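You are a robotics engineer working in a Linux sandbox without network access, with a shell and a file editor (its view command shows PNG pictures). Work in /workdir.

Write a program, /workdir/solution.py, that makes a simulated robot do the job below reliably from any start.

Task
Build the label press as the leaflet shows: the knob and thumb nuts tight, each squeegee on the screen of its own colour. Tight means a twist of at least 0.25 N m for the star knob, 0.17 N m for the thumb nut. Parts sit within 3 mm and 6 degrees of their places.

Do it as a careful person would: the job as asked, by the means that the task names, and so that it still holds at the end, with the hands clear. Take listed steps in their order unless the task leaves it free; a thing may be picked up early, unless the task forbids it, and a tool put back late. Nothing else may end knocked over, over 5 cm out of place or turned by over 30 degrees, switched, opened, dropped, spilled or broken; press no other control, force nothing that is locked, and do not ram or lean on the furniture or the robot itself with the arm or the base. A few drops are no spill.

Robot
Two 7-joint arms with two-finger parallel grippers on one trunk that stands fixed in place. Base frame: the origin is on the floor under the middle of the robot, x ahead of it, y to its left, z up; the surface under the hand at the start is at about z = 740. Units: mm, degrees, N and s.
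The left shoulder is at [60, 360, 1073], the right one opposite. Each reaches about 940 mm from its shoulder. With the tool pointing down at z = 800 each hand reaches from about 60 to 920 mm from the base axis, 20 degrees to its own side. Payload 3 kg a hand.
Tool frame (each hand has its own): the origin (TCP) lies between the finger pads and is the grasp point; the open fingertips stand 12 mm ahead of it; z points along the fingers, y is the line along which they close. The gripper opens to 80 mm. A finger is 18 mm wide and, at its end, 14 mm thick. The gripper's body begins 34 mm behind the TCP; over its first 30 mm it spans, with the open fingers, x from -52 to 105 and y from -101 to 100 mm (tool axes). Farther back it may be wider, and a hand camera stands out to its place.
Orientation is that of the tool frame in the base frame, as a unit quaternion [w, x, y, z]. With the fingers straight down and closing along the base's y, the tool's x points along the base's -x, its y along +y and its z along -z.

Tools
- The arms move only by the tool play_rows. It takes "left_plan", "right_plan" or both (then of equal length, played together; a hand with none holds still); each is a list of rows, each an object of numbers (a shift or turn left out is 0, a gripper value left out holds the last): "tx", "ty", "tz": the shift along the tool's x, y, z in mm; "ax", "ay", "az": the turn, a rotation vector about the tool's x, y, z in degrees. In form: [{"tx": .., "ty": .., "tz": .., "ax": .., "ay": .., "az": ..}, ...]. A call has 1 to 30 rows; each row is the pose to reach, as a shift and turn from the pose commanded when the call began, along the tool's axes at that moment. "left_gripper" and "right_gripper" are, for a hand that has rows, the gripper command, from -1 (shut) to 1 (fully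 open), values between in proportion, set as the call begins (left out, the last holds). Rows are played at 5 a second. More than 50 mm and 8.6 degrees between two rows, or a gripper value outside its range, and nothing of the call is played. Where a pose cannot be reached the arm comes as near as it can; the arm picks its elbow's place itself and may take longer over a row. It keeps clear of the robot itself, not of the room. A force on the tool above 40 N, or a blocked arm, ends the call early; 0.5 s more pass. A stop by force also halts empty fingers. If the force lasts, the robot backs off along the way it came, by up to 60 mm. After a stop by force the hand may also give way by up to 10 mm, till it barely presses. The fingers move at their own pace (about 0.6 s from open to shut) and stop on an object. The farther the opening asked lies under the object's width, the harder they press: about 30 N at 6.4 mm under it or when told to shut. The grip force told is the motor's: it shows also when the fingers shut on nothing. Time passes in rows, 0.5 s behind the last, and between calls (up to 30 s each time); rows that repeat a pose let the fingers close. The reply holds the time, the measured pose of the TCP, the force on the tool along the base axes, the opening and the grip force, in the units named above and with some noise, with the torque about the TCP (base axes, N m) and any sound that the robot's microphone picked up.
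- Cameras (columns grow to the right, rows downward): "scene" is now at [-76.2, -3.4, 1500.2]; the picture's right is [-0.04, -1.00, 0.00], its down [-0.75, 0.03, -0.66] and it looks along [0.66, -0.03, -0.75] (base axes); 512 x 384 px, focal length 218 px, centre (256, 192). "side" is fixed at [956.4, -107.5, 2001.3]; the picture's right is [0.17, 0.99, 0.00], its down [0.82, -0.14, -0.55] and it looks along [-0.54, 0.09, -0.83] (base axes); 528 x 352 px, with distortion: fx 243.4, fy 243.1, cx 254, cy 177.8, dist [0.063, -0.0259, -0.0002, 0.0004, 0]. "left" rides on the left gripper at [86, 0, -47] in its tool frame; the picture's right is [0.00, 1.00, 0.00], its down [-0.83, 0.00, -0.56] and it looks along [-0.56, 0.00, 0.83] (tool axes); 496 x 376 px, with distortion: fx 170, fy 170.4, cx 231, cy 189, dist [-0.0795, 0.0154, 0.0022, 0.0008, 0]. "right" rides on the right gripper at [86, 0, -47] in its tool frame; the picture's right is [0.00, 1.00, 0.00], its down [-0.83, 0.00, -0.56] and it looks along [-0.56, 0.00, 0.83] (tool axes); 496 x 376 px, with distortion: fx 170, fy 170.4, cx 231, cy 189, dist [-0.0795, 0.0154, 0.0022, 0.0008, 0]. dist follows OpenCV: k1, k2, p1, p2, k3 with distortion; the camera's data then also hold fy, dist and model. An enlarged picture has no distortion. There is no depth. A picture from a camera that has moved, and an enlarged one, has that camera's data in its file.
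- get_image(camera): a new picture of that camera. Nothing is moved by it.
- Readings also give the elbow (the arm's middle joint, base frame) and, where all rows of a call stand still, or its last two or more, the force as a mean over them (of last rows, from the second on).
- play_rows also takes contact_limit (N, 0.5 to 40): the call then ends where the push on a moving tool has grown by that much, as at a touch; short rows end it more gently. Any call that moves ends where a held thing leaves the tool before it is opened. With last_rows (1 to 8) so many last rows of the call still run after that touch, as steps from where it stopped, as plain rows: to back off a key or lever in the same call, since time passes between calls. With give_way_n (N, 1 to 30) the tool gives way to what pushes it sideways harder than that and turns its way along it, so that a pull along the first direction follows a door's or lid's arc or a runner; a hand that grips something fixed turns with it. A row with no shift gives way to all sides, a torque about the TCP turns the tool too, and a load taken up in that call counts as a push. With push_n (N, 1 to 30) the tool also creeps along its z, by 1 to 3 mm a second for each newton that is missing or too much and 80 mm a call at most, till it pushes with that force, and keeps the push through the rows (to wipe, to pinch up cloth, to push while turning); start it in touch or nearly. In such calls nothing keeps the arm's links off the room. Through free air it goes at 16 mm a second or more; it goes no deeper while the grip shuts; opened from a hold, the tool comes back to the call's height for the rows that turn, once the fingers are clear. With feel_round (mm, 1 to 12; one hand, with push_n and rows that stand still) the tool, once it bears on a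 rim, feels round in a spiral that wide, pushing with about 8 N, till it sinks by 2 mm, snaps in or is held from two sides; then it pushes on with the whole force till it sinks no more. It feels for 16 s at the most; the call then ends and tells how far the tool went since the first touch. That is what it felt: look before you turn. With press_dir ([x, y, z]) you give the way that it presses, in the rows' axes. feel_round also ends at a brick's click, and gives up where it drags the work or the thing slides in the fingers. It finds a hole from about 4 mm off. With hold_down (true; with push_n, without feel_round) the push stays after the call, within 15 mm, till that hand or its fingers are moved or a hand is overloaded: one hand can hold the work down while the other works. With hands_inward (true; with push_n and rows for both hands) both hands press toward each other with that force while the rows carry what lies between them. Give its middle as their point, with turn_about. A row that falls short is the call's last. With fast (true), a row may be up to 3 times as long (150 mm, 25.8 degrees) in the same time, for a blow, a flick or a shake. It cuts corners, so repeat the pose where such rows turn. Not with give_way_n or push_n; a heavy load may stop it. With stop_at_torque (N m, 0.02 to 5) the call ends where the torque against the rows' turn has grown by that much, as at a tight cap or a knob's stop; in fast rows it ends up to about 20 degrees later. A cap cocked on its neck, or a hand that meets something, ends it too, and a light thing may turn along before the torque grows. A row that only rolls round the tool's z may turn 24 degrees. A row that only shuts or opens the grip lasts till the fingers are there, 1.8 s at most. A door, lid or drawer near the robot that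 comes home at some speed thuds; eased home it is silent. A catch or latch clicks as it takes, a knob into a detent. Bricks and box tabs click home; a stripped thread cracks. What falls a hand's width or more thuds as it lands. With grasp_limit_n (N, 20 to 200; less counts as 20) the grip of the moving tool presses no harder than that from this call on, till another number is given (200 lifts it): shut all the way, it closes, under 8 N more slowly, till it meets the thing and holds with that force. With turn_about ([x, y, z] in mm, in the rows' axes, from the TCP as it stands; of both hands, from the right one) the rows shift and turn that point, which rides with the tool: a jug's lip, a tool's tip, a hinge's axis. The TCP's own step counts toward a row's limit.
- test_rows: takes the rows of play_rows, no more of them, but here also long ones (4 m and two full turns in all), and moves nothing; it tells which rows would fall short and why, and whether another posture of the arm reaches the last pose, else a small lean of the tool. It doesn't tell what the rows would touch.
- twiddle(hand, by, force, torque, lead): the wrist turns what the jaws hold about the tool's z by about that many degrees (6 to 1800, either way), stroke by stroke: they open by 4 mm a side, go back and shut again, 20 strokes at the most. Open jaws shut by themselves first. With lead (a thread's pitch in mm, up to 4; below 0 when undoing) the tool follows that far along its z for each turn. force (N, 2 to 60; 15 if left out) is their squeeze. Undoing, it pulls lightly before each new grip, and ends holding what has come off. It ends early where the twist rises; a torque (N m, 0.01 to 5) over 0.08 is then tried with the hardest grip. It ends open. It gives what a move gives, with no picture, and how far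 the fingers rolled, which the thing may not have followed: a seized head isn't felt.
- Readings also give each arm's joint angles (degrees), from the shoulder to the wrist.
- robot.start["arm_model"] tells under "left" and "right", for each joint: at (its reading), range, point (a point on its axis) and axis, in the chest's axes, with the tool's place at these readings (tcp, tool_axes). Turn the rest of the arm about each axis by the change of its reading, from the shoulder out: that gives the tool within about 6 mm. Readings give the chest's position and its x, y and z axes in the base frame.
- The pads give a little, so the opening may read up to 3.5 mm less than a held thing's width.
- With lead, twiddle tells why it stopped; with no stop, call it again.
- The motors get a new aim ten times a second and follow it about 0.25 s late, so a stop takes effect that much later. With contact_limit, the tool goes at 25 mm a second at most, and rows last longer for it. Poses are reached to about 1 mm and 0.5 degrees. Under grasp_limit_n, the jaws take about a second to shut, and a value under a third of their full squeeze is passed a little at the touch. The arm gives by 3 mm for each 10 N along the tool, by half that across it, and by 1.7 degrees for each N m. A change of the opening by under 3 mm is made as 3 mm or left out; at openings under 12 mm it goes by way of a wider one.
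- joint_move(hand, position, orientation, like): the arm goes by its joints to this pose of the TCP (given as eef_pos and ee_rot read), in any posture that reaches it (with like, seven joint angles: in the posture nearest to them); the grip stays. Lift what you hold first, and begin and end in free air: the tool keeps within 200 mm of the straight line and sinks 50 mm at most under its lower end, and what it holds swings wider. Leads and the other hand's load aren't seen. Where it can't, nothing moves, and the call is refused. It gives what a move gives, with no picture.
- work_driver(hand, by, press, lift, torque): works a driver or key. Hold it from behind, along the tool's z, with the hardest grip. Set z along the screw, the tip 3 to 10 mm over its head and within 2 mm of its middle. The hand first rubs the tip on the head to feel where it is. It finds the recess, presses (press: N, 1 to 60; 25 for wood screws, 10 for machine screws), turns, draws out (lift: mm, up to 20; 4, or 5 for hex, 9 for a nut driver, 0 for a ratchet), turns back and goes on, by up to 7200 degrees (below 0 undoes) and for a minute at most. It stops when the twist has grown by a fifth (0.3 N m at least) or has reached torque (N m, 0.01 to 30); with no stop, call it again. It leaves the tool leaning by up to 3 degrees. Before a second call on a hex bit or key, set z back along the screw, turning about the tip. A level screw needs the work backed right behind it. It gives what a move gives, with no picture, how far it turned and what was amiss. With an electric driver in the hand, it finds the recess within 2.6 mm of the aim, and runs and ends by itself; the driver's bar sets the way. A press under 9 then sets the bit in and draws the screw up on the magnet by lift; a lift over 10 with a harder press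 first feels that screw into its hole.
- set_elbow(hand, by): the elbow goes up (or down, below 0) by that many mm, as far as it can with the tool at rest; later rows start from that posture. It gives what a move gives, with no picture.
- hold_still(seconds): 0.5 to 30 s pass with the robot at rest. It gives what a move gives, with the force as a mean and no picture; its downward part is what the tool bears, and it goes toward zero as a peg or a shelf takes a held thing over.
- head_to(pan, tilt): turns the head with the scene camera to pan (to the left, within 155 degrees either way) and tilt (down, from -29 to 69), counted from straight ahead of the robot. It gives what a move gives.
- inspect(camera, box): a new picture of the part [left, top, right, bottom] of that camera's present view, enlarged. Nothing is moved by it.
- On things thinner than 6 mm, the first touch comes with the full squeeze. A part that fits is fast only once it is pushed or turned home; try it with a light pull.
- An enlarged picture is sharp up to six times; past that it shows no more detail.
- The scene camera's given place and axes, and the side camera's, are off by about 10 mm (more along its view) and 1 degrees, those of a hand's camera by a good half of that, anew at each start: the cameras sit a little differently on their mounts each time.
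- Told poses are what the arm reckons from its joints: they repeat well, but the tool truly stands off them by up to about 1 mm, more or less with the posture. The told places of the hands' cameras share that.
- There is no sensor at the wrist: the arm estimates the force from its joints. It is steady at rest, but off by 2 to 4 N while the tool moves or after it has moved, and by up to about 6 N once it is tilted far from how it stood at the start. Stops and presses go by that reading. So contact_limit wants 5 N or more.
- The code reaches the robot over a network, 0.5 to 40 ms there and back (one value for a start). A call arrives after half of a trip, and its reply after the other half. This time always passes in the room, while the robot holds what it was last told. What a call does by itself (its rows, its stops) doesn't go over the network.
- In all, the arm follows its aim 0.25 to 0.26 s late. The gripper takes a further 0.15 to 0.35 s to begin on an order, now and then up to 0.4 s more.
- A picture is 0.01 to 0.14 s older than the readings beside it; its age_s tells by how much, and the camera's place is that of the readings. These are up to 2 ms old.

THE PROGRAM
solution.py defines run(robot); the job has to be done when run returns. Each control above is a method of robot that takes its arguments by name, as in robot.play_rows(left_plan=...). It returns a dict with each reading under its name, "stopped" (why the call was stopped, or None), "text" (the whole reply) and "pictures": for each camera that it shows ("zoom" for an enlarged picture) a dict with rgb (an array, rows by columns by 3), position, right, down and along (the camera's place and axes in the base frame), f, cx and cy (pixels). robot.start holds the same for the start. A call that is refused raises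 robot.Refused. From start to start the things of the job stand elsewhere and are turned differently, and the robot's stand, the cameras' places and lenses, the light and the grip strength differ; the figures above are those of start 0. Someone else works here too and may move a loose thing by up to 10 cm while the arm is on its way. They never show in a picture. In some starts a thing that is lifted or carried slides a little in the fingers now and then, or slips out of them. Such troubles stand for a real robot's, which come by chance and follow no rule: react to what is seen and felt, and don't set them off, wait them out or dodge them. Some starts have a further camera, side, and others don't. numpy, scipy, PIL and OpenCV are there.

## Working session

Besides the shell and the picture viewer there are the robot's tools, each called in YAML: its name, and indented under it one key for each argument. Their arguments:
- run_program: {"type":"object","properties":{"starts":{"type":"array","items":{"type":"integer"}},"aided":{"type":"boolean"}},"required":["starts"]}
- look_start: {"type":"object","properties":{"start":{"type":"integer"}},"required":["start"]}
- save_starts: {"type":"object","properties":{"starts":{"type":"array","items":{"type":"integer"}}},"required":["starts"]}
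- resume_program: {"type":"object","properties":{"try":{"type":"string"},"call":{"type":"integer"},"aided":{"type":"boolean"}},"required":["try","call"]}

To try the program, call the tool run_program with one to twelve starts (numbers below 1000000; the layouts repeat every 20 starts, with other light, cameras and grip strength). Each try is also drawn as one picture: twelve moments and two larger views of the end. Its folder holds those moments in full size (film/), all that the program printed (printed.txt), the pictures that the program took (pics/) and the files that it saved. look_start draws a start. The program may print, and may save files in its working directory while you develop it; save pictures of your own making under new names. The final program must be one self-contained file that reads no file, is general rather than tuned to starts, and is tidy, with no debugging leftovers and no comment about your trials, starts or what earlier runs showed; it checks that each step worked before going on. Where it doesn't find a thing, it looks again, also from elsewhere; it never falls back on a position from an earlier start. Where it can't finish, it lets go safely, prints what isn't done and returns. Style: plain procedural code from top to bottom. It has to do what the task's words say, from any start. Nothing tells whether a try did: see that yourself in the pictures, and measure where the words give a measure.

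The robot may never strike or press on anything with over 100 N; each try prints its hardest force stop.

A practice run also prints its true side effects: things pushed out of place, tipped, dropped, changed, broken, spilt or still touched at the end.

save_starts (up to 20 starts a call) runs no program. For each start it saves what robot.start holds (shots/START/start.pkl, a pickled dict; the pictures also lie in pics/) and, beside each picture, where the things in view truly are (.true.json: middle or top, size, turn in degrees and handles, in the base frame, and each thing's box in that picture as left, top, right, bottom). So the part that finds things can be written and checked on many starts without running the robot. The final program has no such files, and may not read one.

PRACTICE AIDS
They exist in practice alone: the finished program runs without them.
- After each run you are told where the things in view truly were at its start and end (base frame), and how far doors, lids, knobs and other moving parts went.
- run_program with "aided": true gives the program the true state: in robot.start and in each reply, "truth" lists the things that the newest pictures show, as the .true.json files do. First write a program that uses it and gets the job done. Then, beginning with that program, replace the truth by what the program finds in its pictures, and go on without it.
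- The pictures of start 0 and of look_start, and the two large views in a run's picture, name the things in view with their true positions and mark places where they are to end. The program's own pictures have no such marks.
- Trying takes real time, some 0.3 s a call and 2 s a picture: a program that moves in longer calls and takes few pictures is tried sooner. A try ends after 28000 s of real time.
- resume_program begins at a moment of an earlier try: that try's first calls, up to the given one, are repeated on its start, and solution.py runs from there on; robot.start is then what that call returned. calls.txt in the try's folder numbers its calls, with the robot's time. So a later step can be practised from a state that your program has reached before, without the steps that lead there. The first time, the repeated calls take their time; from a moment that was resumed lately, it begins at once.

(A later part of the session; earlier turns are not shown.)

```bash
cd /workdir; wc -l src/p*.py; ls dev runs | head -120
```

```text
   25 src/p00_head.py
   72 src/p10_geom.py
  102 src/p20_parts.py
  149 src/p30_edges.py
   43 src/p40_fit.py
  177 src/p50_motion.py
  116 src/p60_camera.py
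  201 src/p70_find.py
  124 src/p75_plan.py
  294 src/p80_handle.py
   83 src/p90_run.py
 1386 total
dev:
all.png
ba.py
drops.py
e1.py
e2.py
e3.py
e4.py
explib.py
f1.py
feas.py
g1.py
g2.py
g3.py
g4.py
g5.py
h1.py
h1.txt
h2.pkl
h2.py
lay.py
m.png
m2.png
mk.sh
mont.py
mounts.pkl
multi.py
nuts.pkl
off.py
offset.py
orth.py
pf.py
quick.py
show.py
src_018
src_019
src_022
t1.py
t2.py
t3.py
t4.py
t5.py
t6.py
vis.py
wrap.py

runs:
002_start0
003_start8
004_start0
005_start0
006_start0
007_start0
007_start10
007_start13
007_start16
007_start2
007_start5
007_start7
007_start8
008_start0
009_start0
010_start0
011_start0
012_start0
013_start0
014_start0
015_start0
016_start0
017_start0
018_start1
018_start11
018_start12
018_start14
018_start15
018_start17
018_start18
018_start19
018_start3
018_start4
018_start6
018_start9
019_start20
019_start22
019_start24
019_start25
019_start27
019_start28
019_start30
019_start32
019_start33
019_start34
019_start36
019_start37
020_start0
021_start20
021_start24
021_start28
021_start34
022_start1
022_start15
022_start3
022_start6
```

```bash
cd /workdir; cat src/p00_head.py src/p10_geom.py src/p20_parts.py src/p30_edges.py src/p40_fit.py
```

```text
"""Builds the label press in the leaflet's order.

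Each hand calibrates its camera, finds the parts by colour and shape, and measures both the held part
and its seat just before fitting it. Lengths are in mm, angles in degrees, poses are 4 x 4 matrices.
"""
import functools
import itertools

import cv2
import numpy as np
from numpy.linalg import inv, norm
from scipy.optimize import least_squares
from scipy.spatial.transform import Rotation

UP = np.array([0.0, 0.0, 1.0])
SIDE = {"left": 1, "right": -1}
TABLE_Z, BOARD_Z = 740.0, 749.0
TRAVEL_Z = 910.0
UNSEEN = -1.0

state = {}


class Trouble(Exception):
    """A step that could not be done."""


# ---------------------------------------------------------------- frames and shapes

def turn_z(degrees):
    return Rotation.from_euler("z", degrees, degrees=True).as_matrix()


def turn_by(vector):
    return Rotation.from_rotvec(vector, degrees=True).as_matrix()


def frame(position=(0, 0, 0), rotation=np.eye(3)):
    matrix = np.eye(4)
    matrix[:3, :3], matrix[:3, 3] = rotation, position
    return matrix


def flat(x, y, z, yaw=0.0):
    return frame((x, y, z), turn_z(yaw))


def apply(pose, points):
    return np.asarray(points, float) @ pose[:3, :3].T + pose[:3, 3]


def yaw_of(pose):
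    return np.degrees(np.arctan2(pose[1, 0] - pose[0, 1], pose[0, 0] + pose[1, 1]))


def tilt_of(pose):
    return np.degrees(np.arccos(np.clip(pose[2, 2], -1, 1)))


def wrap(angle, period=360.0):
    return (angle + period / 2) % period - period / 2


def unit(vectors):
    return vectors / np.maximum(norm(vectors, axis=-1, keepdims=True), 1e-9)


def box(x0, x1, y0, y1, z0, z1, fillet=0.0):
    return "box", np.array([x0, y0, z0], float), np.array([x1, y1, z1], float), fillet


def rod(x, y, radius, z0, z1):
    return "rod", np.array([x, y]), radius, z0, z1


def hole(x, y, radius, z):
    return "hole", np.array([x, y]), radius, z


def lobed(radius, depth, lobes, z0, z1):
    return "lobed", radius, depth, lobes, z0, z1


def distance_to(solids, points):
    """How far each point lies from the nearest solid; below 0 inside one."""
    nearest = np.full(len(points), np.inf)
    for solid in solids:
        if solid[0] == "hole":
            continue
        if solid[0] == "box":
            over = np.maximum(solid[1] - points, points - solid[2])
        else:
            centre, radius = solid[1:3] if solid[0] == "rod" else (0, solid[1] - solid[2] / 3)
            over = np.c_[norm(points[:, :2] - centre, axis=1) - radius,
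                         np.maximum(solid[-2] - points[:, 2], points[:, 2] - solid[-1])]
        nearest = np.minimum(nearest, norm(np.maximum(over, 0), axis=1) + np.minimum(over.max(1), 0))
    return nearest


# ---------------------------------------------------------------- the parts
# Each part's frame has its origin in the middle of its underside, z up.

QUARTERS = ((1, 0), (0, 1), (-1, 0), (0, -1))
POST, PEG = (0.0, 50.0), (0.0, -74.0)
COLOURS = ("red", "yellow", "black", "blue")
ARM_YAW = {"black": 0.0, "red": 90.0, "yellow": 180.0, "blue": 270.0}

SOLIDS = {
    "base": [box(-65, 65, -125, 125, 0, 12, 1.5), rod(*POST, 7.9, 12, 88.4), rod(*POST, 4, 90, 104.6),
             rod(36, 14, 7.9, 12, 51), hole(36, 14, 3.8, 51), box(-8, 8, -82, -66, 12, 32.6)],
    "platen": [box(-12.7, 12.7, -12.7, 12.7, 0, 34), box(-28, 28, -28, 28, 34, 44, 3.0)],
    "spacer": [rod(0, 0, 14, 0, 30), hole(0, 0, 8.55, 30)],
    "ring": [rod(0, 0, 19, 0, 10), hole(0, 0, 8.55, 10)],
    "collar": [rod(0, 0, 16, 0, 8), hole(0, 0, 8.55, 8)],
    "hub": [box(-48, 48, -48, 48, 0, 7.8), rod(0, 0, 17, 7.8, 30), hole(0, 0, 8.55, 30),
            box(48, 92, -16, 16, 0, 7.8), box(-92, -48, -16, 16, 0, 7.8),
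            box(-16, 16, 48, 92, 0, 7.8), box(-16, 16, -92, -48, 0, 7.8)]
           + [solid for x, y in QUARTERS for solid in (rod(34 * x, 34 * y, 3, 7.8, 19.7), rod(64 * x, 64 * y, 3, 7.8, 27.5),
                                                       hole(36 * (x + y), 36 * (x - y), 3.75, 7.9))],
    "pin": [rod(0, 0, 3, 0, 28), rod(0, 0, 7.95, 28.3, 45)],
    "knob": [rod(0, 0, 12.6, 0, 5.8), lobed(19.7, 2.9, 6, 5.8, 19.4), hole(0, 0, 4.3, 19.9)],
    "nut": [rod(0, 0, 8.3, 0, 3.35), rod(0, 0, 11.8, 3.35, 15.9), hole(0, 0, 3.3, 16)],
    "screen": [box(-45, 45, 4, 16, 0, 14), box(-45, 45, -72, -60, 0, 14), box(-45, -33, -60, 4, 0, 14),
               box(33, 45, -60, 4, 0, 14), box(-33, 33, -60, 4, 0, 0.6), box(-11.8, 11.8, 16, 72, 0, 10),
               hole(0, 32, 3.8, 10), hole(0, 62, 3.8, 10), box(-29, 29, -72, -69, 14, 27), box(-29, 29, -63, -60, 14, 27),
               box(-29, -26, -69, -63, 14, 27), box(26, 29, -69, -63, 14, 27)],
    "squeegee": [box(-25, 25, -2, 2, 0, 12), box(-27, 27, -7, 7, 12, 38, 2.2)],
    "leaflet": [box(0.36 * z, 150, -215, 215, z, z + 20) for z in range(0, 280, 20)],
}
HEIGHT = {"base": 106, "platen": 44, "spacer": 30, "ring": 10, "collar": 8, "hub": 30, "pin": 46, "knob": 20,
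          "nut": 16, "screen": 27, "squeegee": 38, "leaflet": 280}
RADIUS = {"base": 142, "platen": 40, "spacer": 14, "ring": 19, "collar": 16, "hub": 94, "pin": 8, "knob": 20,
          "nut": 12, "screen": 85, "squeegee": 28, "leaflet": 265}
# The turn after which a part looks the same again; round parts have none.
PERIOD = {"base": 360, "platen": 90, "hub": 90, "knob": 60, "screen": 360, "squeegee": 180}
# The tilts at which a part may come to lie after a fall.
TILTS = {"platen": (66, 180), "spacer": (90,), "pin": (90,), "knob": (90, 180), "nut": (90, 180), "squeegee": (90, 106)}
# These stand in holders, so far over the board, and can't stand by themselves.
HOLDER = {"pin": 2, "squeegee": 1}

# For each part, in the leaflet's order: the hand that fits it, the part that carries it and its pose on that part.
PLAN = {"platen": ("right", "base", flat(*PEG, 12.7)), "spacer": ("right", "base", flat(*POST, 12.7)),
        "ring": ("right", "base", flat(*POST, 42.7)), "hub": ("right", "base", flat(*POST, 52.7)),
        "pin": ("right", "hub", flat(36, -36, -20)), "collar": ("right", "hub", flat(0, 0, 30)),
        "knob": ("right", "base", flat(*POST, 90.5))}
PLAN.update({f"{c} screen": ("left", "hub", flat(0, 0, 0, ARM_YAW[c]) @ flat(0, -96, 8)) for c in COLOURS})
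PLAN.update({f"{c} nut": ("right", "hub", flat(0, 0, 0, ARM_YAW[c]) @ flat(0, -64, 18)) for c in COLOURS})
PLAN.update({f"{c} squeegee": ("left", f"{c} screen", flat(0, -66, 15)) for c in COLOURS})

# How the pads can hold each part: the grip point, the part's width there and the turns of the hand.
ANY_TURN = range(0, 360, 30)
GRIPS = {"platen": [((0, 0, 40), 56, (0, 90, 180, 270))],
         "spacer": [((0, 0, 30), 28, ANY_TURN)], "ring": [((0, 0, 13.5), 38, ANY_TURN)],
         "hub": [((0, 0, 27), 34, (45, 135, 225, 315))], "pin": [((0, 0, 43), 16, ANY_TURN)],
         "collar": [((0, 0, 13.5), 32, ANY_TURN)],
         "knob": [((0, 0, 15), 37, range(0, 360, 60)), ((0, 0, 15), 39, range(30, 360, 60))],
         "nut": [((0, 0, 14.5), 23.6, ANY_TURN), ((0, 0, 18), 23.6, ANY_TURN)],
         "screen": [((0, 30, 14), 23.6, (270,)), ((39, -16, 16), 12, (90, 270)), ((-39, -16, 16), 12, (90, 270))],
         "squeegee": [((0, 0, 33), 14, (0, 180)), ((0, 0, 35), 54, (90, 270))]}
BASE_HANDLES = [(*PEG, 28), (*POST, 78)]
# How far above its seat a part meets its pin or hole.
ENTRY = {"platen": 22, "spacer": 94, "ring": 64, "hub": 54, "pin": 28, "collar": 24, "knob": 16, "screen": 20,
         "nut": 10, "squeegee": 12}
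# How far above its seat the hand lets a part slide down the post, because the post's top is at the palm.
SLIDE = {"spacer": 33, "ring": 20}
# How far above its seat a part may stop once it is on its pins or at the start of its thread.
ENGAGED = {"platen": 11, "spacer": 37, "ring": 24, "hub": 11, "pin": 11, "collar": 2, "knob": 10.5, "screen": 7,
           "nut": 7.7, "squeegee": 3}
# The share of a part's edges that a picture must show for it to count as on its seat, where that isn't 0.55.
PROOF = {"screen": 0.45, "squeegee": 0.72}
THREADED = ("knob", "nut")


def kind_of(name):
    return name.split()[-1]


def is_fallen(pose):
    return tilt_of(pose) > 25


def painted_solids(kind):
    """The part without the pin's shaft or a squeegee's blade, which are also out of sight while it stands."""
    return SOLIDS[kind][kind in HOLDER:]


def shown_solids(name, pose):
    return SOLIDS[kind_of(name)] if is_fallen(pose) else painted_solids(kind_of(name))


def middle_of(name, pose):
    kind = kind_of(name)
    return apply(pose, (0, 0, {"platen": 36, "pin": 36, "squeegee": 25}.get(kind, HEIGHT[kind] / 2)))


def hand_solids(opening):
    fingers = [box(-9.5, 9.5, *sorted((side * (opening / 2 + low), side * (opening / 2 + high))), far, near)
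               for side in (-1, 1) for low, high, near, far in ((0, 14, 12, -6), (5, 19, -6, -14), (7, 26, -14, -34))]
    return fingers + [box(-20, 20, -101, 101, -130, -34), box(-53, -20, -22, 22, -90, -45), rod(0, 0, 48, -230, -100)]


# ---------------------------------------------------------------- matching shapes to pictures

def spaced(length, step):
    count = max(2, int(length / step))
    return (np.arange(count) + 0.5) / count


def box_edges(solid, eye, step):
    _, low, high, fillet = solid
    ends = np.array([low + fillet, high - fillet])
    for along, a, b in ((0, 1, 2), (1, 2, 0), (2, 0, 1)):
        share = spaced(ends[1, along] - ends[0, along], step)
        for i, j in ((0, 0), (0, 1), (1, 0), (1, 1)):
            faces = int((eye[a] > ends[i, a]) == i) + int((eye[b] > ends[j, b]) == j)
            if faces == 0 or (fillet and faces == 2):
                continue
            points = np.zeros((len(share), 3))
            points[:, along] = ends[0, along] + share * (ends[1, along] - ends[0, along])
            points[:, a], points[:, b] = ends[i, a], ends[j, b]
            tangents = np.tile(np.eye(3)[along], (len(share), 1))
            if fillet:
                out = unit(np.cross(tangents, points - eye))
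                points += fillet * out * np.sign(out[:, [a]] * (2 * i - 1) + out[:, [b]] * (2 * j - 1))
            yield points, tangents


def round_edges(solid, eye, step):
    if solid[0] == "lobed":
        _, radius, depth, lobes, *levels = solid
        centre = np.zeros(2)
    else:
        _, centre, radius, *levels = solid
        depth, lobes = 0.0, 0
    angle = 2 * np.pi * spaced(max(2 * np.pi * radius, 14 * step), step)
    out = np.c_[np.cos(angle), np.sin(angle)]
    side = np.c_[-out[:, 1], out[:, 0]]
    reach = radius - depth / 2 * (1 - np.cos(lobes * angle))
    rim = centre + reach[:, None] * out
    along = unit(reach[:, None] * side - (depth / 2 * lobes * np.sin(lobes * angle))[:, None] * out)
    facing = ((eye[:2] - rim) * np.c_[along[:, 1], -along[:, 0]]).sum(1) > 0
    for z in levels:
        cap = (eye[2] > z) == (z == levels[-1])
        seen = np.full(len(rim), cap) | (facing & (solid[0] != "hole"))
        yield np.c_[rim, np.full(len(rim), z)][seen], np.c_[along, np.zeros(len(rim))][seen]
    away = eye[:2] - centre
    if solid[0] == "rod" and norm(away) > radius:
        heights = levels[0] + spaced(levels[1] - levels[0], step) * (levels[1] - levels[0])
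        for sign in (-1, 1):
            at = np.arctan2(away[1], away[0]) + sign * np.arccos(radius / norm(away))
            foot = centre + radius * np.array([np.cos(at), np.sin(at)])
            yield np.c_[np.tile(foot, (len(heights), 1)), heights], np.tile(UP, (len(heights), 1))


def blocked(solids, points, eye, margin):
    """Which points the solids, grown by margin, hide from the eye."""
    ray = eye - points
    ray[np.abs(ray) < 1e-6] = 1e-6
    hidden = np.zeros(len(points), bool)
    for solid in solids:
        if solid[0] == "box":
            grow = margin - 0.45 * solid[3]
            a, b = (solid[1] - grow - points) / ray, (solid[2] + grow - points) / ray
            first, last = np.minimum(a, b).max(1), np.maximum(a, b).min(1)
        elif solid[0] == "hole":
            continue
        else:
            centre, radius = (solid[1], solid[2]) if solid[0] == "rod" else (0, solid[1] - solid[2] * (margin < 0))
            a, b = (solid[-2] - margin - points[:, 2]) / ray[:, 2], (solid[-1] + margin - points[:, 2]) / ray[:, 2]
            offset, speed = points[:, :2] - centre, (ray[:, :2] ** 2).sum(1)
            middle = -(offset * ray[:, :2]).sum(1) / speed
            square = middle ** 2 - ((offset ** 2).sum(1) - (radius + margin) ** 2) / speed
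            half = np.where(square > 0, np.sqrt(np.abs(square)), -1.0)
            first, last = np.maximum(np.minimum(a, b), middle - half), np.minimum(np.maximum(a, b), middle + half)
        hidden |= (last > np.maximum(first, 0)) & (first < 1)
    return hidden


def edges_of(solids, eye, step):
    pieces = [piece for solid in solids
              for piece in (box_edges if solid[0] == "box" else round_edges)(solid, eye, step)]
    return np.vstack([p for p, _ in pieces]), np.vstack([t for _, t in pieces])


def lowest_level(name, pose):
    return apply(pose, edges_of(SOLIDS[kind_of(name)], apply(inv(pose), (1e5, 7e4, 0)), 2.0)[0])[:, 2].min()


def pixels_of(view, points):
    local = (np.asarray(points, float) - view["pose"][:3, 3]) @ view["pose"][:3, :3]
    x, y = (local[..., i] / np.maximum(local[..., 2], 1.0) for i in (0, 1))
    if view["lens"] is not None:
        k1, k2, p1, p2 = view["lens"][:4]
        r = x * x + y * y
        k = 1 + k1 * r + k2 * r * r
        x, y = x * k + 2 * p1 * x * y + p2 * (r + 2 * x * x), y * k + p1 * (r + 2 * y * y) + 2 * p2 * x * y
    return np.stack([x, y], -1) * view["focal"] + view["centre"]


def inside(view, pixels, border=4):
    height, width = view["image"].shape[:2]
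    return ((pixels > border) & (pixels < (width - 1 - border, height - 1 - border))).all(-1)


def sample(image, pixels):
    grid = pixels.reshape(len(pixels), -1, 2).astype(np.float32)
    values = cv2.remap(image, grid, None, cv2.INTER_LINEAR, borderMode=cv2.BORDER_REPLICATE)
    return values.reshape(pixels.shape[:-1] + image.shape[2:])


def normals_of(view, points, tangents):
    along = unit(pixels_of(view, points + 0.2 * tangents) - pixels_of(view, points))
    return np.stack([-along[..., 1], along[..., 0]], -1)


def visible_edges(view, solids, pose, step, others=()):
    """Edge points and directions of a posed shape that this view shows, in the shape's own frame."""
    eye = view["pose"][:3, 3]
    points, tangents = edges_of(solids, apply(inv(pose), eye), step)
    world = apply(pose, points)
    keep = ~blocked(solids, points, apply(inv(pose), eye), -0.15) & inside(view, pixels_of(view, world))
    for shape, place, margin in list(others) + view["screened"]:
        keep &= ~blocked(shape, apply(inv(place), world), apply(inv(place), eye), margin)
    return points[keep], tangents[keep]


def edge_offsets(view, pixels, normals, reach):
    """How far along its normal the likeliest edge lies from each pixel, and how clear that edge is."""
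    steps = np.arange(-np.ceil(reach) - 1.5, np.ceil(reach) + 1.6, 0.5)
    sideways = np.c_[normals[:, 1], -normals[:, 0]]
    line = pixels[:, None] + steps[:, None] * normals[:, None]
    profile = sum(sample(view["image"], line + shift * sideways[:, None]) for shift in (-2, -1, 0, 1, 2)) / 5
    slope = norm(profile[:, 2:] - profile[:, :-2], axis=2)
    before, middle, after, steps = slope[:, :-2], slope[:, 1:-1], slope[:, 2:], steps[2:-2]
    merit = np.where((middle > before) & (middle >= after), middle, 0) ** 0.7 * np.exp(-(steps / reach) ** 2)
    best = np.arange(len(pixels)), merit.argmax(1)
    bend = np.maximum(2 * middle[best] - before[best] - after[best], 1e-6)
    offsets = steps[best[1]] + np.clip(0.25 * (after[best] - before[best]) / bend, -0.25, 0.25)
    return offsets, np.clip(middle[best] / view["grain"] - 1.0, 0, 3) / 3 * (merit[best] > 0)


def make_view(picture, pose):
    image = cv2.GaussianBlur(picture["rgb"].astype(np.float32), (0, 0), 0.9)
    slope = norm(image[1:, 1:] - image[1:, :-1], axis=2), norm(image[1:, 1:] - image[:-1, 1:], axis=2)
    return {"image": image, "pose": pose, "lens": picture.get("dist"), "screened": [],
            "focal": np.array([picture["f"], picture.get("fy", picture["f"])]),
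            "centre": np.array([picture["cx"], picture["cy"]]) - 0.5,
            "grain": max(0.6, float(np.median(np.minimum(*slope))) * 1.3)}


def scale_of(view, position):
    """Pixels per mm there."""
    return view["focal"][0] / max(20.0, apply(inv(view["pose"]), position)[2])


def refine(views, solids, pose, spread, others=(), axes=None, reach=2.0):
    """Fits the shape's edges to the pictures; gives the pose and the share of edges met, or UNSEEN if it is hidden.

    spread is how far the pose may be off: three shifts and three turns, along and about the axes given.
    """
    axes = pose if axes is None else axes
    local, change, spread = inv(axes) @ pose, np.zeros(6), np.asarray(spread, float)

    def posed(values):
        return axes @ frame(values[:3], turn_by(values[3:])) @ local

    for span in reach * np.array([1, 0.8, 0.55, 0.4, 0.25, 0.2]):
        pose, slopes, offsets, weights, limits = posed(change), [], [], [], []
        for view in views:
            scale = scale_of(view, pose[:3, 3])
            points, tangents = visible_edges(view, solids, pose, max(0.7, 4 / scale), others)
            if len(points) < 5:
                continue
            pixels = pixels_of(view, apply(pose, points))
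            normals = normals_of(view, apply(pose, points), tangents @ pose[:3, :3].T)
            offset, clear = edge_offsets(view, pixels, normals, max(2.5, span * scale))
            moved = [pixels_of(view, apply(posed(change + 0.01 * d), points)) - pixels for d in np.eye(6)]
            slopes.append(100 * (np.array(moved) * normals).sum(2).T)
            offsets.append(offset)
            weights.append(clear)
            limits.append(np.full(len(offset), max(0.7, 0.2 * scale, 0.35 * span * scale)))
        if sum(map(len, offsets)) < 12:
            return pose, UNSEEN
        slopes, offsets, weights, limits = map(np.concatenate, (slopes, offsets, weights, limits))
        update = np.zeros(6)
        for _ in range(6):
            weighted = slopes.T * weights / (1 + ((offsets - slopes @ update) / limits) ** 2) / (2.5 * limits) ** 2
            update = np.linalg.solve(weighted @ slopes + np.diag(spread ** -2), weighted @ offsets - change / spread ** 2)
        change += update
    met = np.abs(offsets - slopes @ update) < 1.5 * limits
    return posed(change), float(np.mean(met * np.minimum(2 * weights, 1)))
```

```bash
cd /workdir; cat src/p50_motion.py src/p60_camera.py
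```

```text
# ---------------------------------------------------------------- moving the arms

def act(name, **arguments):
    try:
        reply = getattr(state["robot"], name)(**arguments)
    except state["robot"].Refused as refusal:
        raise Trouble(f"{name} was refused: {refusal}") from refusal
    if "left_eef_pos" in reply:
        state["readings"], state["settled"] = reply, name == "hold_still"
    return reply


def reading(hand, name):
    return state["readings"][f"{hand}_{name}"]


def tool_of(hand):
    w, x, y, z = reading(hand, "ee_rot")
    return frame(reading(hand, "eef_pos"), Rotation.from_quat([x, y, z, w]).as_matrix())


def settle():
    if not state["settled"]:
        act("hold_still", seconds=0.5)


def pointing_down(position, yaw=0.0, lean=0.0):
    """A tool pose. At yaw 0 the camera is on the robot's side; lean tips the fingers away from the camera."""
    return frame(position, turn_z(yaw) @ turn_by([0, -lean, 0]) @ np.diag([-1.0, 1.0, -1.0]))


def shifted(pose, shift):
    return frame(shift) @ pose


def shoulder_of(hand):
    return np.array([60.0, 360.0 * SIDE[hand], 1073.0])


def bearing_of(hand, position):
    away = position - shoulder_of(hand)
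    return np.degrees(np.arctan2(away[1], away[0]))


def heading_of(tool):
    return yaw_of(tool @ pointing_down((0, 0, 0)))


def twist_of(hand, pose):
    """How far the hand is turned from the middle of its range."""
    return wrap(heading_of(pose) - bearing_of(hand, pose[:3, 3]) + 28 * SIDE[hand])


def stretch_of(hand, pose):
    """The distance from shoulder to wrist that this pose needs."""
    away = apply(inv(pose), shoulder_of(hand)) + [0, 0, 207]
    return np.hypot(norm(away[:2]) - 88, away[2])


def within_reach(hand, pose):
    return 300 < stretch_of(hand, pose) < 706 and abs(twist_of(hand, pose)) < 168


def play(hand, poses, **options):
    origin = inv(tool_of(hand))
    rows = []
    for pose in poses:
        step = origin @ pose
        numbers = np.r_[step[:3, 3], Rotation.from_matrix(step[:3, :3]).as_rotvec(degrees=True)]
        rows.append(dict(zip(("tx", "ty", "tz", "ax", "ay", "az"), map(float, numbers))))
    return act("play_rows", **{hand + "_plan": rows}, **options)


def move(hand, goal, step):
    """Goes straight to the pose, turning the way the wrist allows."""
    for _ in range(8):
        start = tool_of(hand)
        yaw = (twist_of(hand, goal) + bearing_of(hand, goal[:3, 3])
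               - twist_of(hand, start) - bearing_of(hand, start[:3, 3]))
        tilt = Rotation.from_matrix(start[:3, :3].T @ turn_z(-yaw) @ goal[:3, :3]).as_rotvec(degrees=True)
        shift = goal[:3, 3] - start[:3, 3]
        count = int(max(norm(shift) / step, np.hypot(yaw, norm(tilt)) / 7.5)) + 1
        shares = np.arange(1, min(count, 22) + 1) / count
        reply = play(hand, [frame(start[:3, 3] + s * shift, turn_z(s * yaw) @ start[:3, :3] @ turn_by(s * tilt))
                            for s in shares])
        if reply["stopped"]:
            raise Trouble(f"the {hand} hand was {reply['stopped']}")
        if count <= 22:
            break


def miss_of(hand, goal):
    error = inv(tool_of(hand)) @ goal
    return norm(error[:3, 3]), np.degrees(Rotation.from_matrix(error[:3, :3]).magnitude())


def move_exactly(hand, goal):
    for _ in range(3):
        move(hand, goal, 15.0)
        settle()
        if np.abs(tool_of(hand) - goal)[:3, 3].max() < 0.65 and miss_of(hand, goal)[1] < 0.55:
            break


def lower(hand, level, step):
    """Goes straight down, slowly, to this level or until it touches. Tells if it got there untouched."""
    start = tool_of(hand)
    depth = start[2, 3] - level
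    count = int(np.clip(depth / step, 2, 27))
    poses = [shifted(start, -depth * min(1, k / count) * UP) for k in range(1, count + 3)]
    stopped = play(hand, poses, contact_limit=8)["stopped"]
    settle()
    return not stopped


def roll(hand, degrees, sink):
    """Sinks by so much and turns the hand clockwise about its own axis."""
    rows = [{"tz": sink, "az": float(angle)} for angle in np.linspace(0, degrees, int(abs(degrees) / 23.5) + 2)]
    stopped = act("play_rows", **{hand + "_plan": rows})["stopped"]
    if stopped:
        raise Trouble(f"the {hand} hand was {stopped}")


def lifted(pose):
    """The pose at the height for travel at least, or higher by as much as the camera hangs under the fingers."""
    lowest = min(pose[2, 3], apply(pose, (110, 0, -44))[2])
    return shifted(pose, max(0.0, TRAVEL_Z - lowest) * UP)


def rise(hand):
    if miss_of(hand, lifted(tool_of(hand)))[0] > 5:
        move(hand, lifted(tool_of(hand)), 25.0)


def arrive(hand, goal):
    """Goes straight to the pose and tells if the hand got there."""
    for step in (35.0, 25.0):
        move(hand, goal, step)
        if miss_of(hand, goal)[0] < 6 and miss_of(hand, goal)[1] < 5:
            return True
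    return False


def skew_of(hand):
    """How far the arm has wound itself round the shoulder."""
    return abs(wrap(reading(hand, "joint angles")[0] + SIDE[hand] * bearing_of(hand, tool_of(hand)[:3, 3])))


def travel(hand, goal):
    """Goes up, across at a safe height and down to the pose, by way of the parking place if the arm is wound up."""
    above = lifted(goal)
    for again in (False, True):
        rise(hand)
        if again or (skew_of(hand) > 55 and miss_of(hand, above)[0] > 100):
            park(hand)
        if arrive(hand, above) and (goal[2, 3] > above[2, 3] - 1 or arrive(hand, goal)):
            return
    raise Trouble(f"the {hand} hand did not get to where it was sent")


def set_jaws(hand, opening):
    act("play_rows", **{hand + "_plan": [{"tz": 0.0}] * 4, hand + "_gripper": float(np.clip(opening / 40 - 1, -1, 1))})
    if reading(hand, "gripper_width") < opening - 3:
        act("hold_still", seconds=1.0)
    return reading(hand, "gripper_width")


def park(hand):
    """Takes the hand to its own side, high up, and puts the elbow straight up."""
    pose = pointing_down((430, 400 * SIDE[hand], 1030))
    rise(hand)
    arrive(hand, pose)
    if skew_of(hand) > 20 or miss_of(hand, pose)[0] > 6:
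        act("joint_move", hand=hand, position=pose[:3, 3].tolist(), orientation=[0, 0, 1, 0],
            like=[-6, -28, 0, 153, 0, 55, -6])


# ---------------------------------------------------------------- the hand cameras

def camera_of(hand):
    return tool_of(hand) @ state["mount"][hand]


def photograph(hand, points):
    """An enlarged picture that takes in these points."""
    settle()
    wide = dict(state["wide"][hand], pose=camera_of(hand))
    pixels = pixels_of(wide, points)
    size = np.array(wide["image"].shape[1::-1], float)
    span = size * np.clip((np.ptp(pixels, axis=0) / size).max(), 1 / 6, 0.95)
    corner = np.clip((pixels.min(0) + pixels.max(0) - span) / 2, 0, size - span)
    reply = act("inspect", camera=hand, box=[int(round(v)) for v in np.r_[corner, corner + span]])
    view = make_view(reply["pictures"]["zoom"], wide["pose"])
    view.update(hand=hand, tool=tool_of(hand))
    view["screened"] = [(hand_solids(reading(hand, "gripper_width")), view["tool"], 1.2)]
    if state["held"]:
        view["screened"].append((SOLIDS[kind_of(state["held"])], view["tool"] @ state["in hand"], 2.0))
    return view


def ring_round(centre, radius):
    angles = np.radians(np.arange(0, 360, 30))
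    return centre + radius * np.c_[np.cos(angles), np.sin(angles), 0 * angles]


def viewpoint(hand, target, distance, yaw=0.0, slant=15.0, lean=0.0):
    """The tool pose whose camera sees the target from this distance, slant degrees off the tool's axis."""
    pose = pointing_down((0, 0, 0), yaw, lean)
    sight = np.array([-np.sin(np.radians(slant)), 0, np.cos(np.radians(slant))])
    return shifted(pose, target - apply(pose, state["mount"][hand][:3, 3] + distance * sight))


def rays_of(view, pixels):
    flat_rays = (np.asarray(pixels, float) - view["centre"]) / view["focal"]
    return unit(np.c_[flat_rays, np.ones(len(flat_rays))])


def on_level(view, pixels, height):
    rays = rays_of(view, pixels) @ view["pose"][:3, :3].T
    return view["pose"][:3, 3] + rays * ((height - view["pose"][2, 3]) / np.minimum(rays[:, 2:], -0.05))


def texture_marks(view, middle):
    """SIFT marks of the table, taken from the picture as it would look from straight above."""
    steps = np.arange(-220, 220, 0.8)
    x, y = np.meshgrid(middle[0] + steps, middle[1] + steps)
    pixels = pixels_of(view, np.dstack([x, y, np.full(x.shape, BOARD_Z)]))
    grey = cv2.cvtColor(sample(view["image"], pixels).astype(np.uint8), cv2.COLOR_RGB2GRAY)
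    mask = inside(view, pixels, 12).astype(np.uint8)
    marks, codes = cv2.SIFT_create(1500, contrastThreshold=0.008, enable_precise_upscale=True).detectAndCompute(grey, mask)
    places = middle + np.array([(steps[0] + 0.8 * m.pt[0], steps[0] + 0.8 * m.pt[1], 0) for m in marks])
    return places, rays_of(view, pixels_of(view, places)), codes


def mount_from_texture(views, middle, mount):
    """The camera's pose on the hand that makes the rays to the same marks meet."""
    pairs = []
    for (one, a), (two, b) in itertools.combinations([(v["tool"], texture_marks(v, middle)) for v in views], 2):
        found = [(m.queryIdx, m.trainIdx) for m, second in cv2.BFMatcher().knnMatch(a[2], b[2], k=2)
                 if m.distance < 0.78 * second.distance and norm(a[0][m.queryIdx] - b[0][m.trainIdx]) < 45]
        if found:
            i, j = np.array(found).T
            pairs.append((one, a[1][i], two, b[1][j]))

    def gaps(change):
        trial = mount @ frame(change[:3], turn_by(change[3:]))
        misses = [change / [40, 40, 40, 4, 4, 4]]
        for one, rays_one, two, rays_two in pairs:
            one, two = one @ trial, two @ trial
            misses.append(unit(np.cross(rays_one @ one[:3, :3].T, rays_two @ two[:3, :3].T)) @ (two - one)[:3, 3])
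        return np.concatenate(misses)

    change = np.zeros(6)
    for scale in (4.0, 1.5, 0.5):
        change = least_squares(gaps, change, loss="cauchy", f_scale=scale).x
    return mount @ frame(change[:3], turn_by(change[3:])), int((np.abs(gaps(change)) < 1.0).sum())


def tray_middle(hand):
    return np.array([605.0, 310.0 * SIDE[hand], BOARD_Z])


def survey(hand):
    """Pictures of this hand's side of the table from several wrist turns."""
    views = []
    for distance, yaw, slant, lean in ((330, 0, 12, 0), (280, 85, 22, 0), (280, 165, 18, 0),
                                       (270, 60, 30, -15), (270, -55, 25, 0), (290, 0, 15, 22)):
        travel(hand, viewpoint(hand, tray_middle(hand), distance, -yaw * SIDE[hand], slant, lean))
        act("hold_still", seconds=1.0)
        views.append(photograph(hand, ring_round(tray_middle(hand), 0.58 * distance)))
    return views


def calibrate(hand):
    """Finds how the camera sits on the hand and how it renders wood. Returns the survey's views."""
    picture = state["robot"].start["pictures"][hand]
    axes = state["start tool"][hand][:3, :3].T @ np.array([picture["right"], picture["down"], picture["along"]]).T
    state["mount"][hand] = frame((86, 0, -47), Rotation.from_matrix(axes).as_matrix())
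    state["wide"][hand] = make_view(picture, None)
    views = []
    for _ in range(2):
        views += survey(hand)
        state["mount"][hand], marks = mount_from_texture(views, tray_middle(hand), state["mount"][hand])
        if marks > 200:
            break
    else:
        raise Trouble(f"the {hand} camera could not be calibrated")
    for view in views:
        view["pose"] = view["tool"] @ state["mount"][hand]
    state["wood"][hand] = np.median([np.median(np.log(view["image"] + 8), (0, 1)) for view in views], 0)
    return views
```

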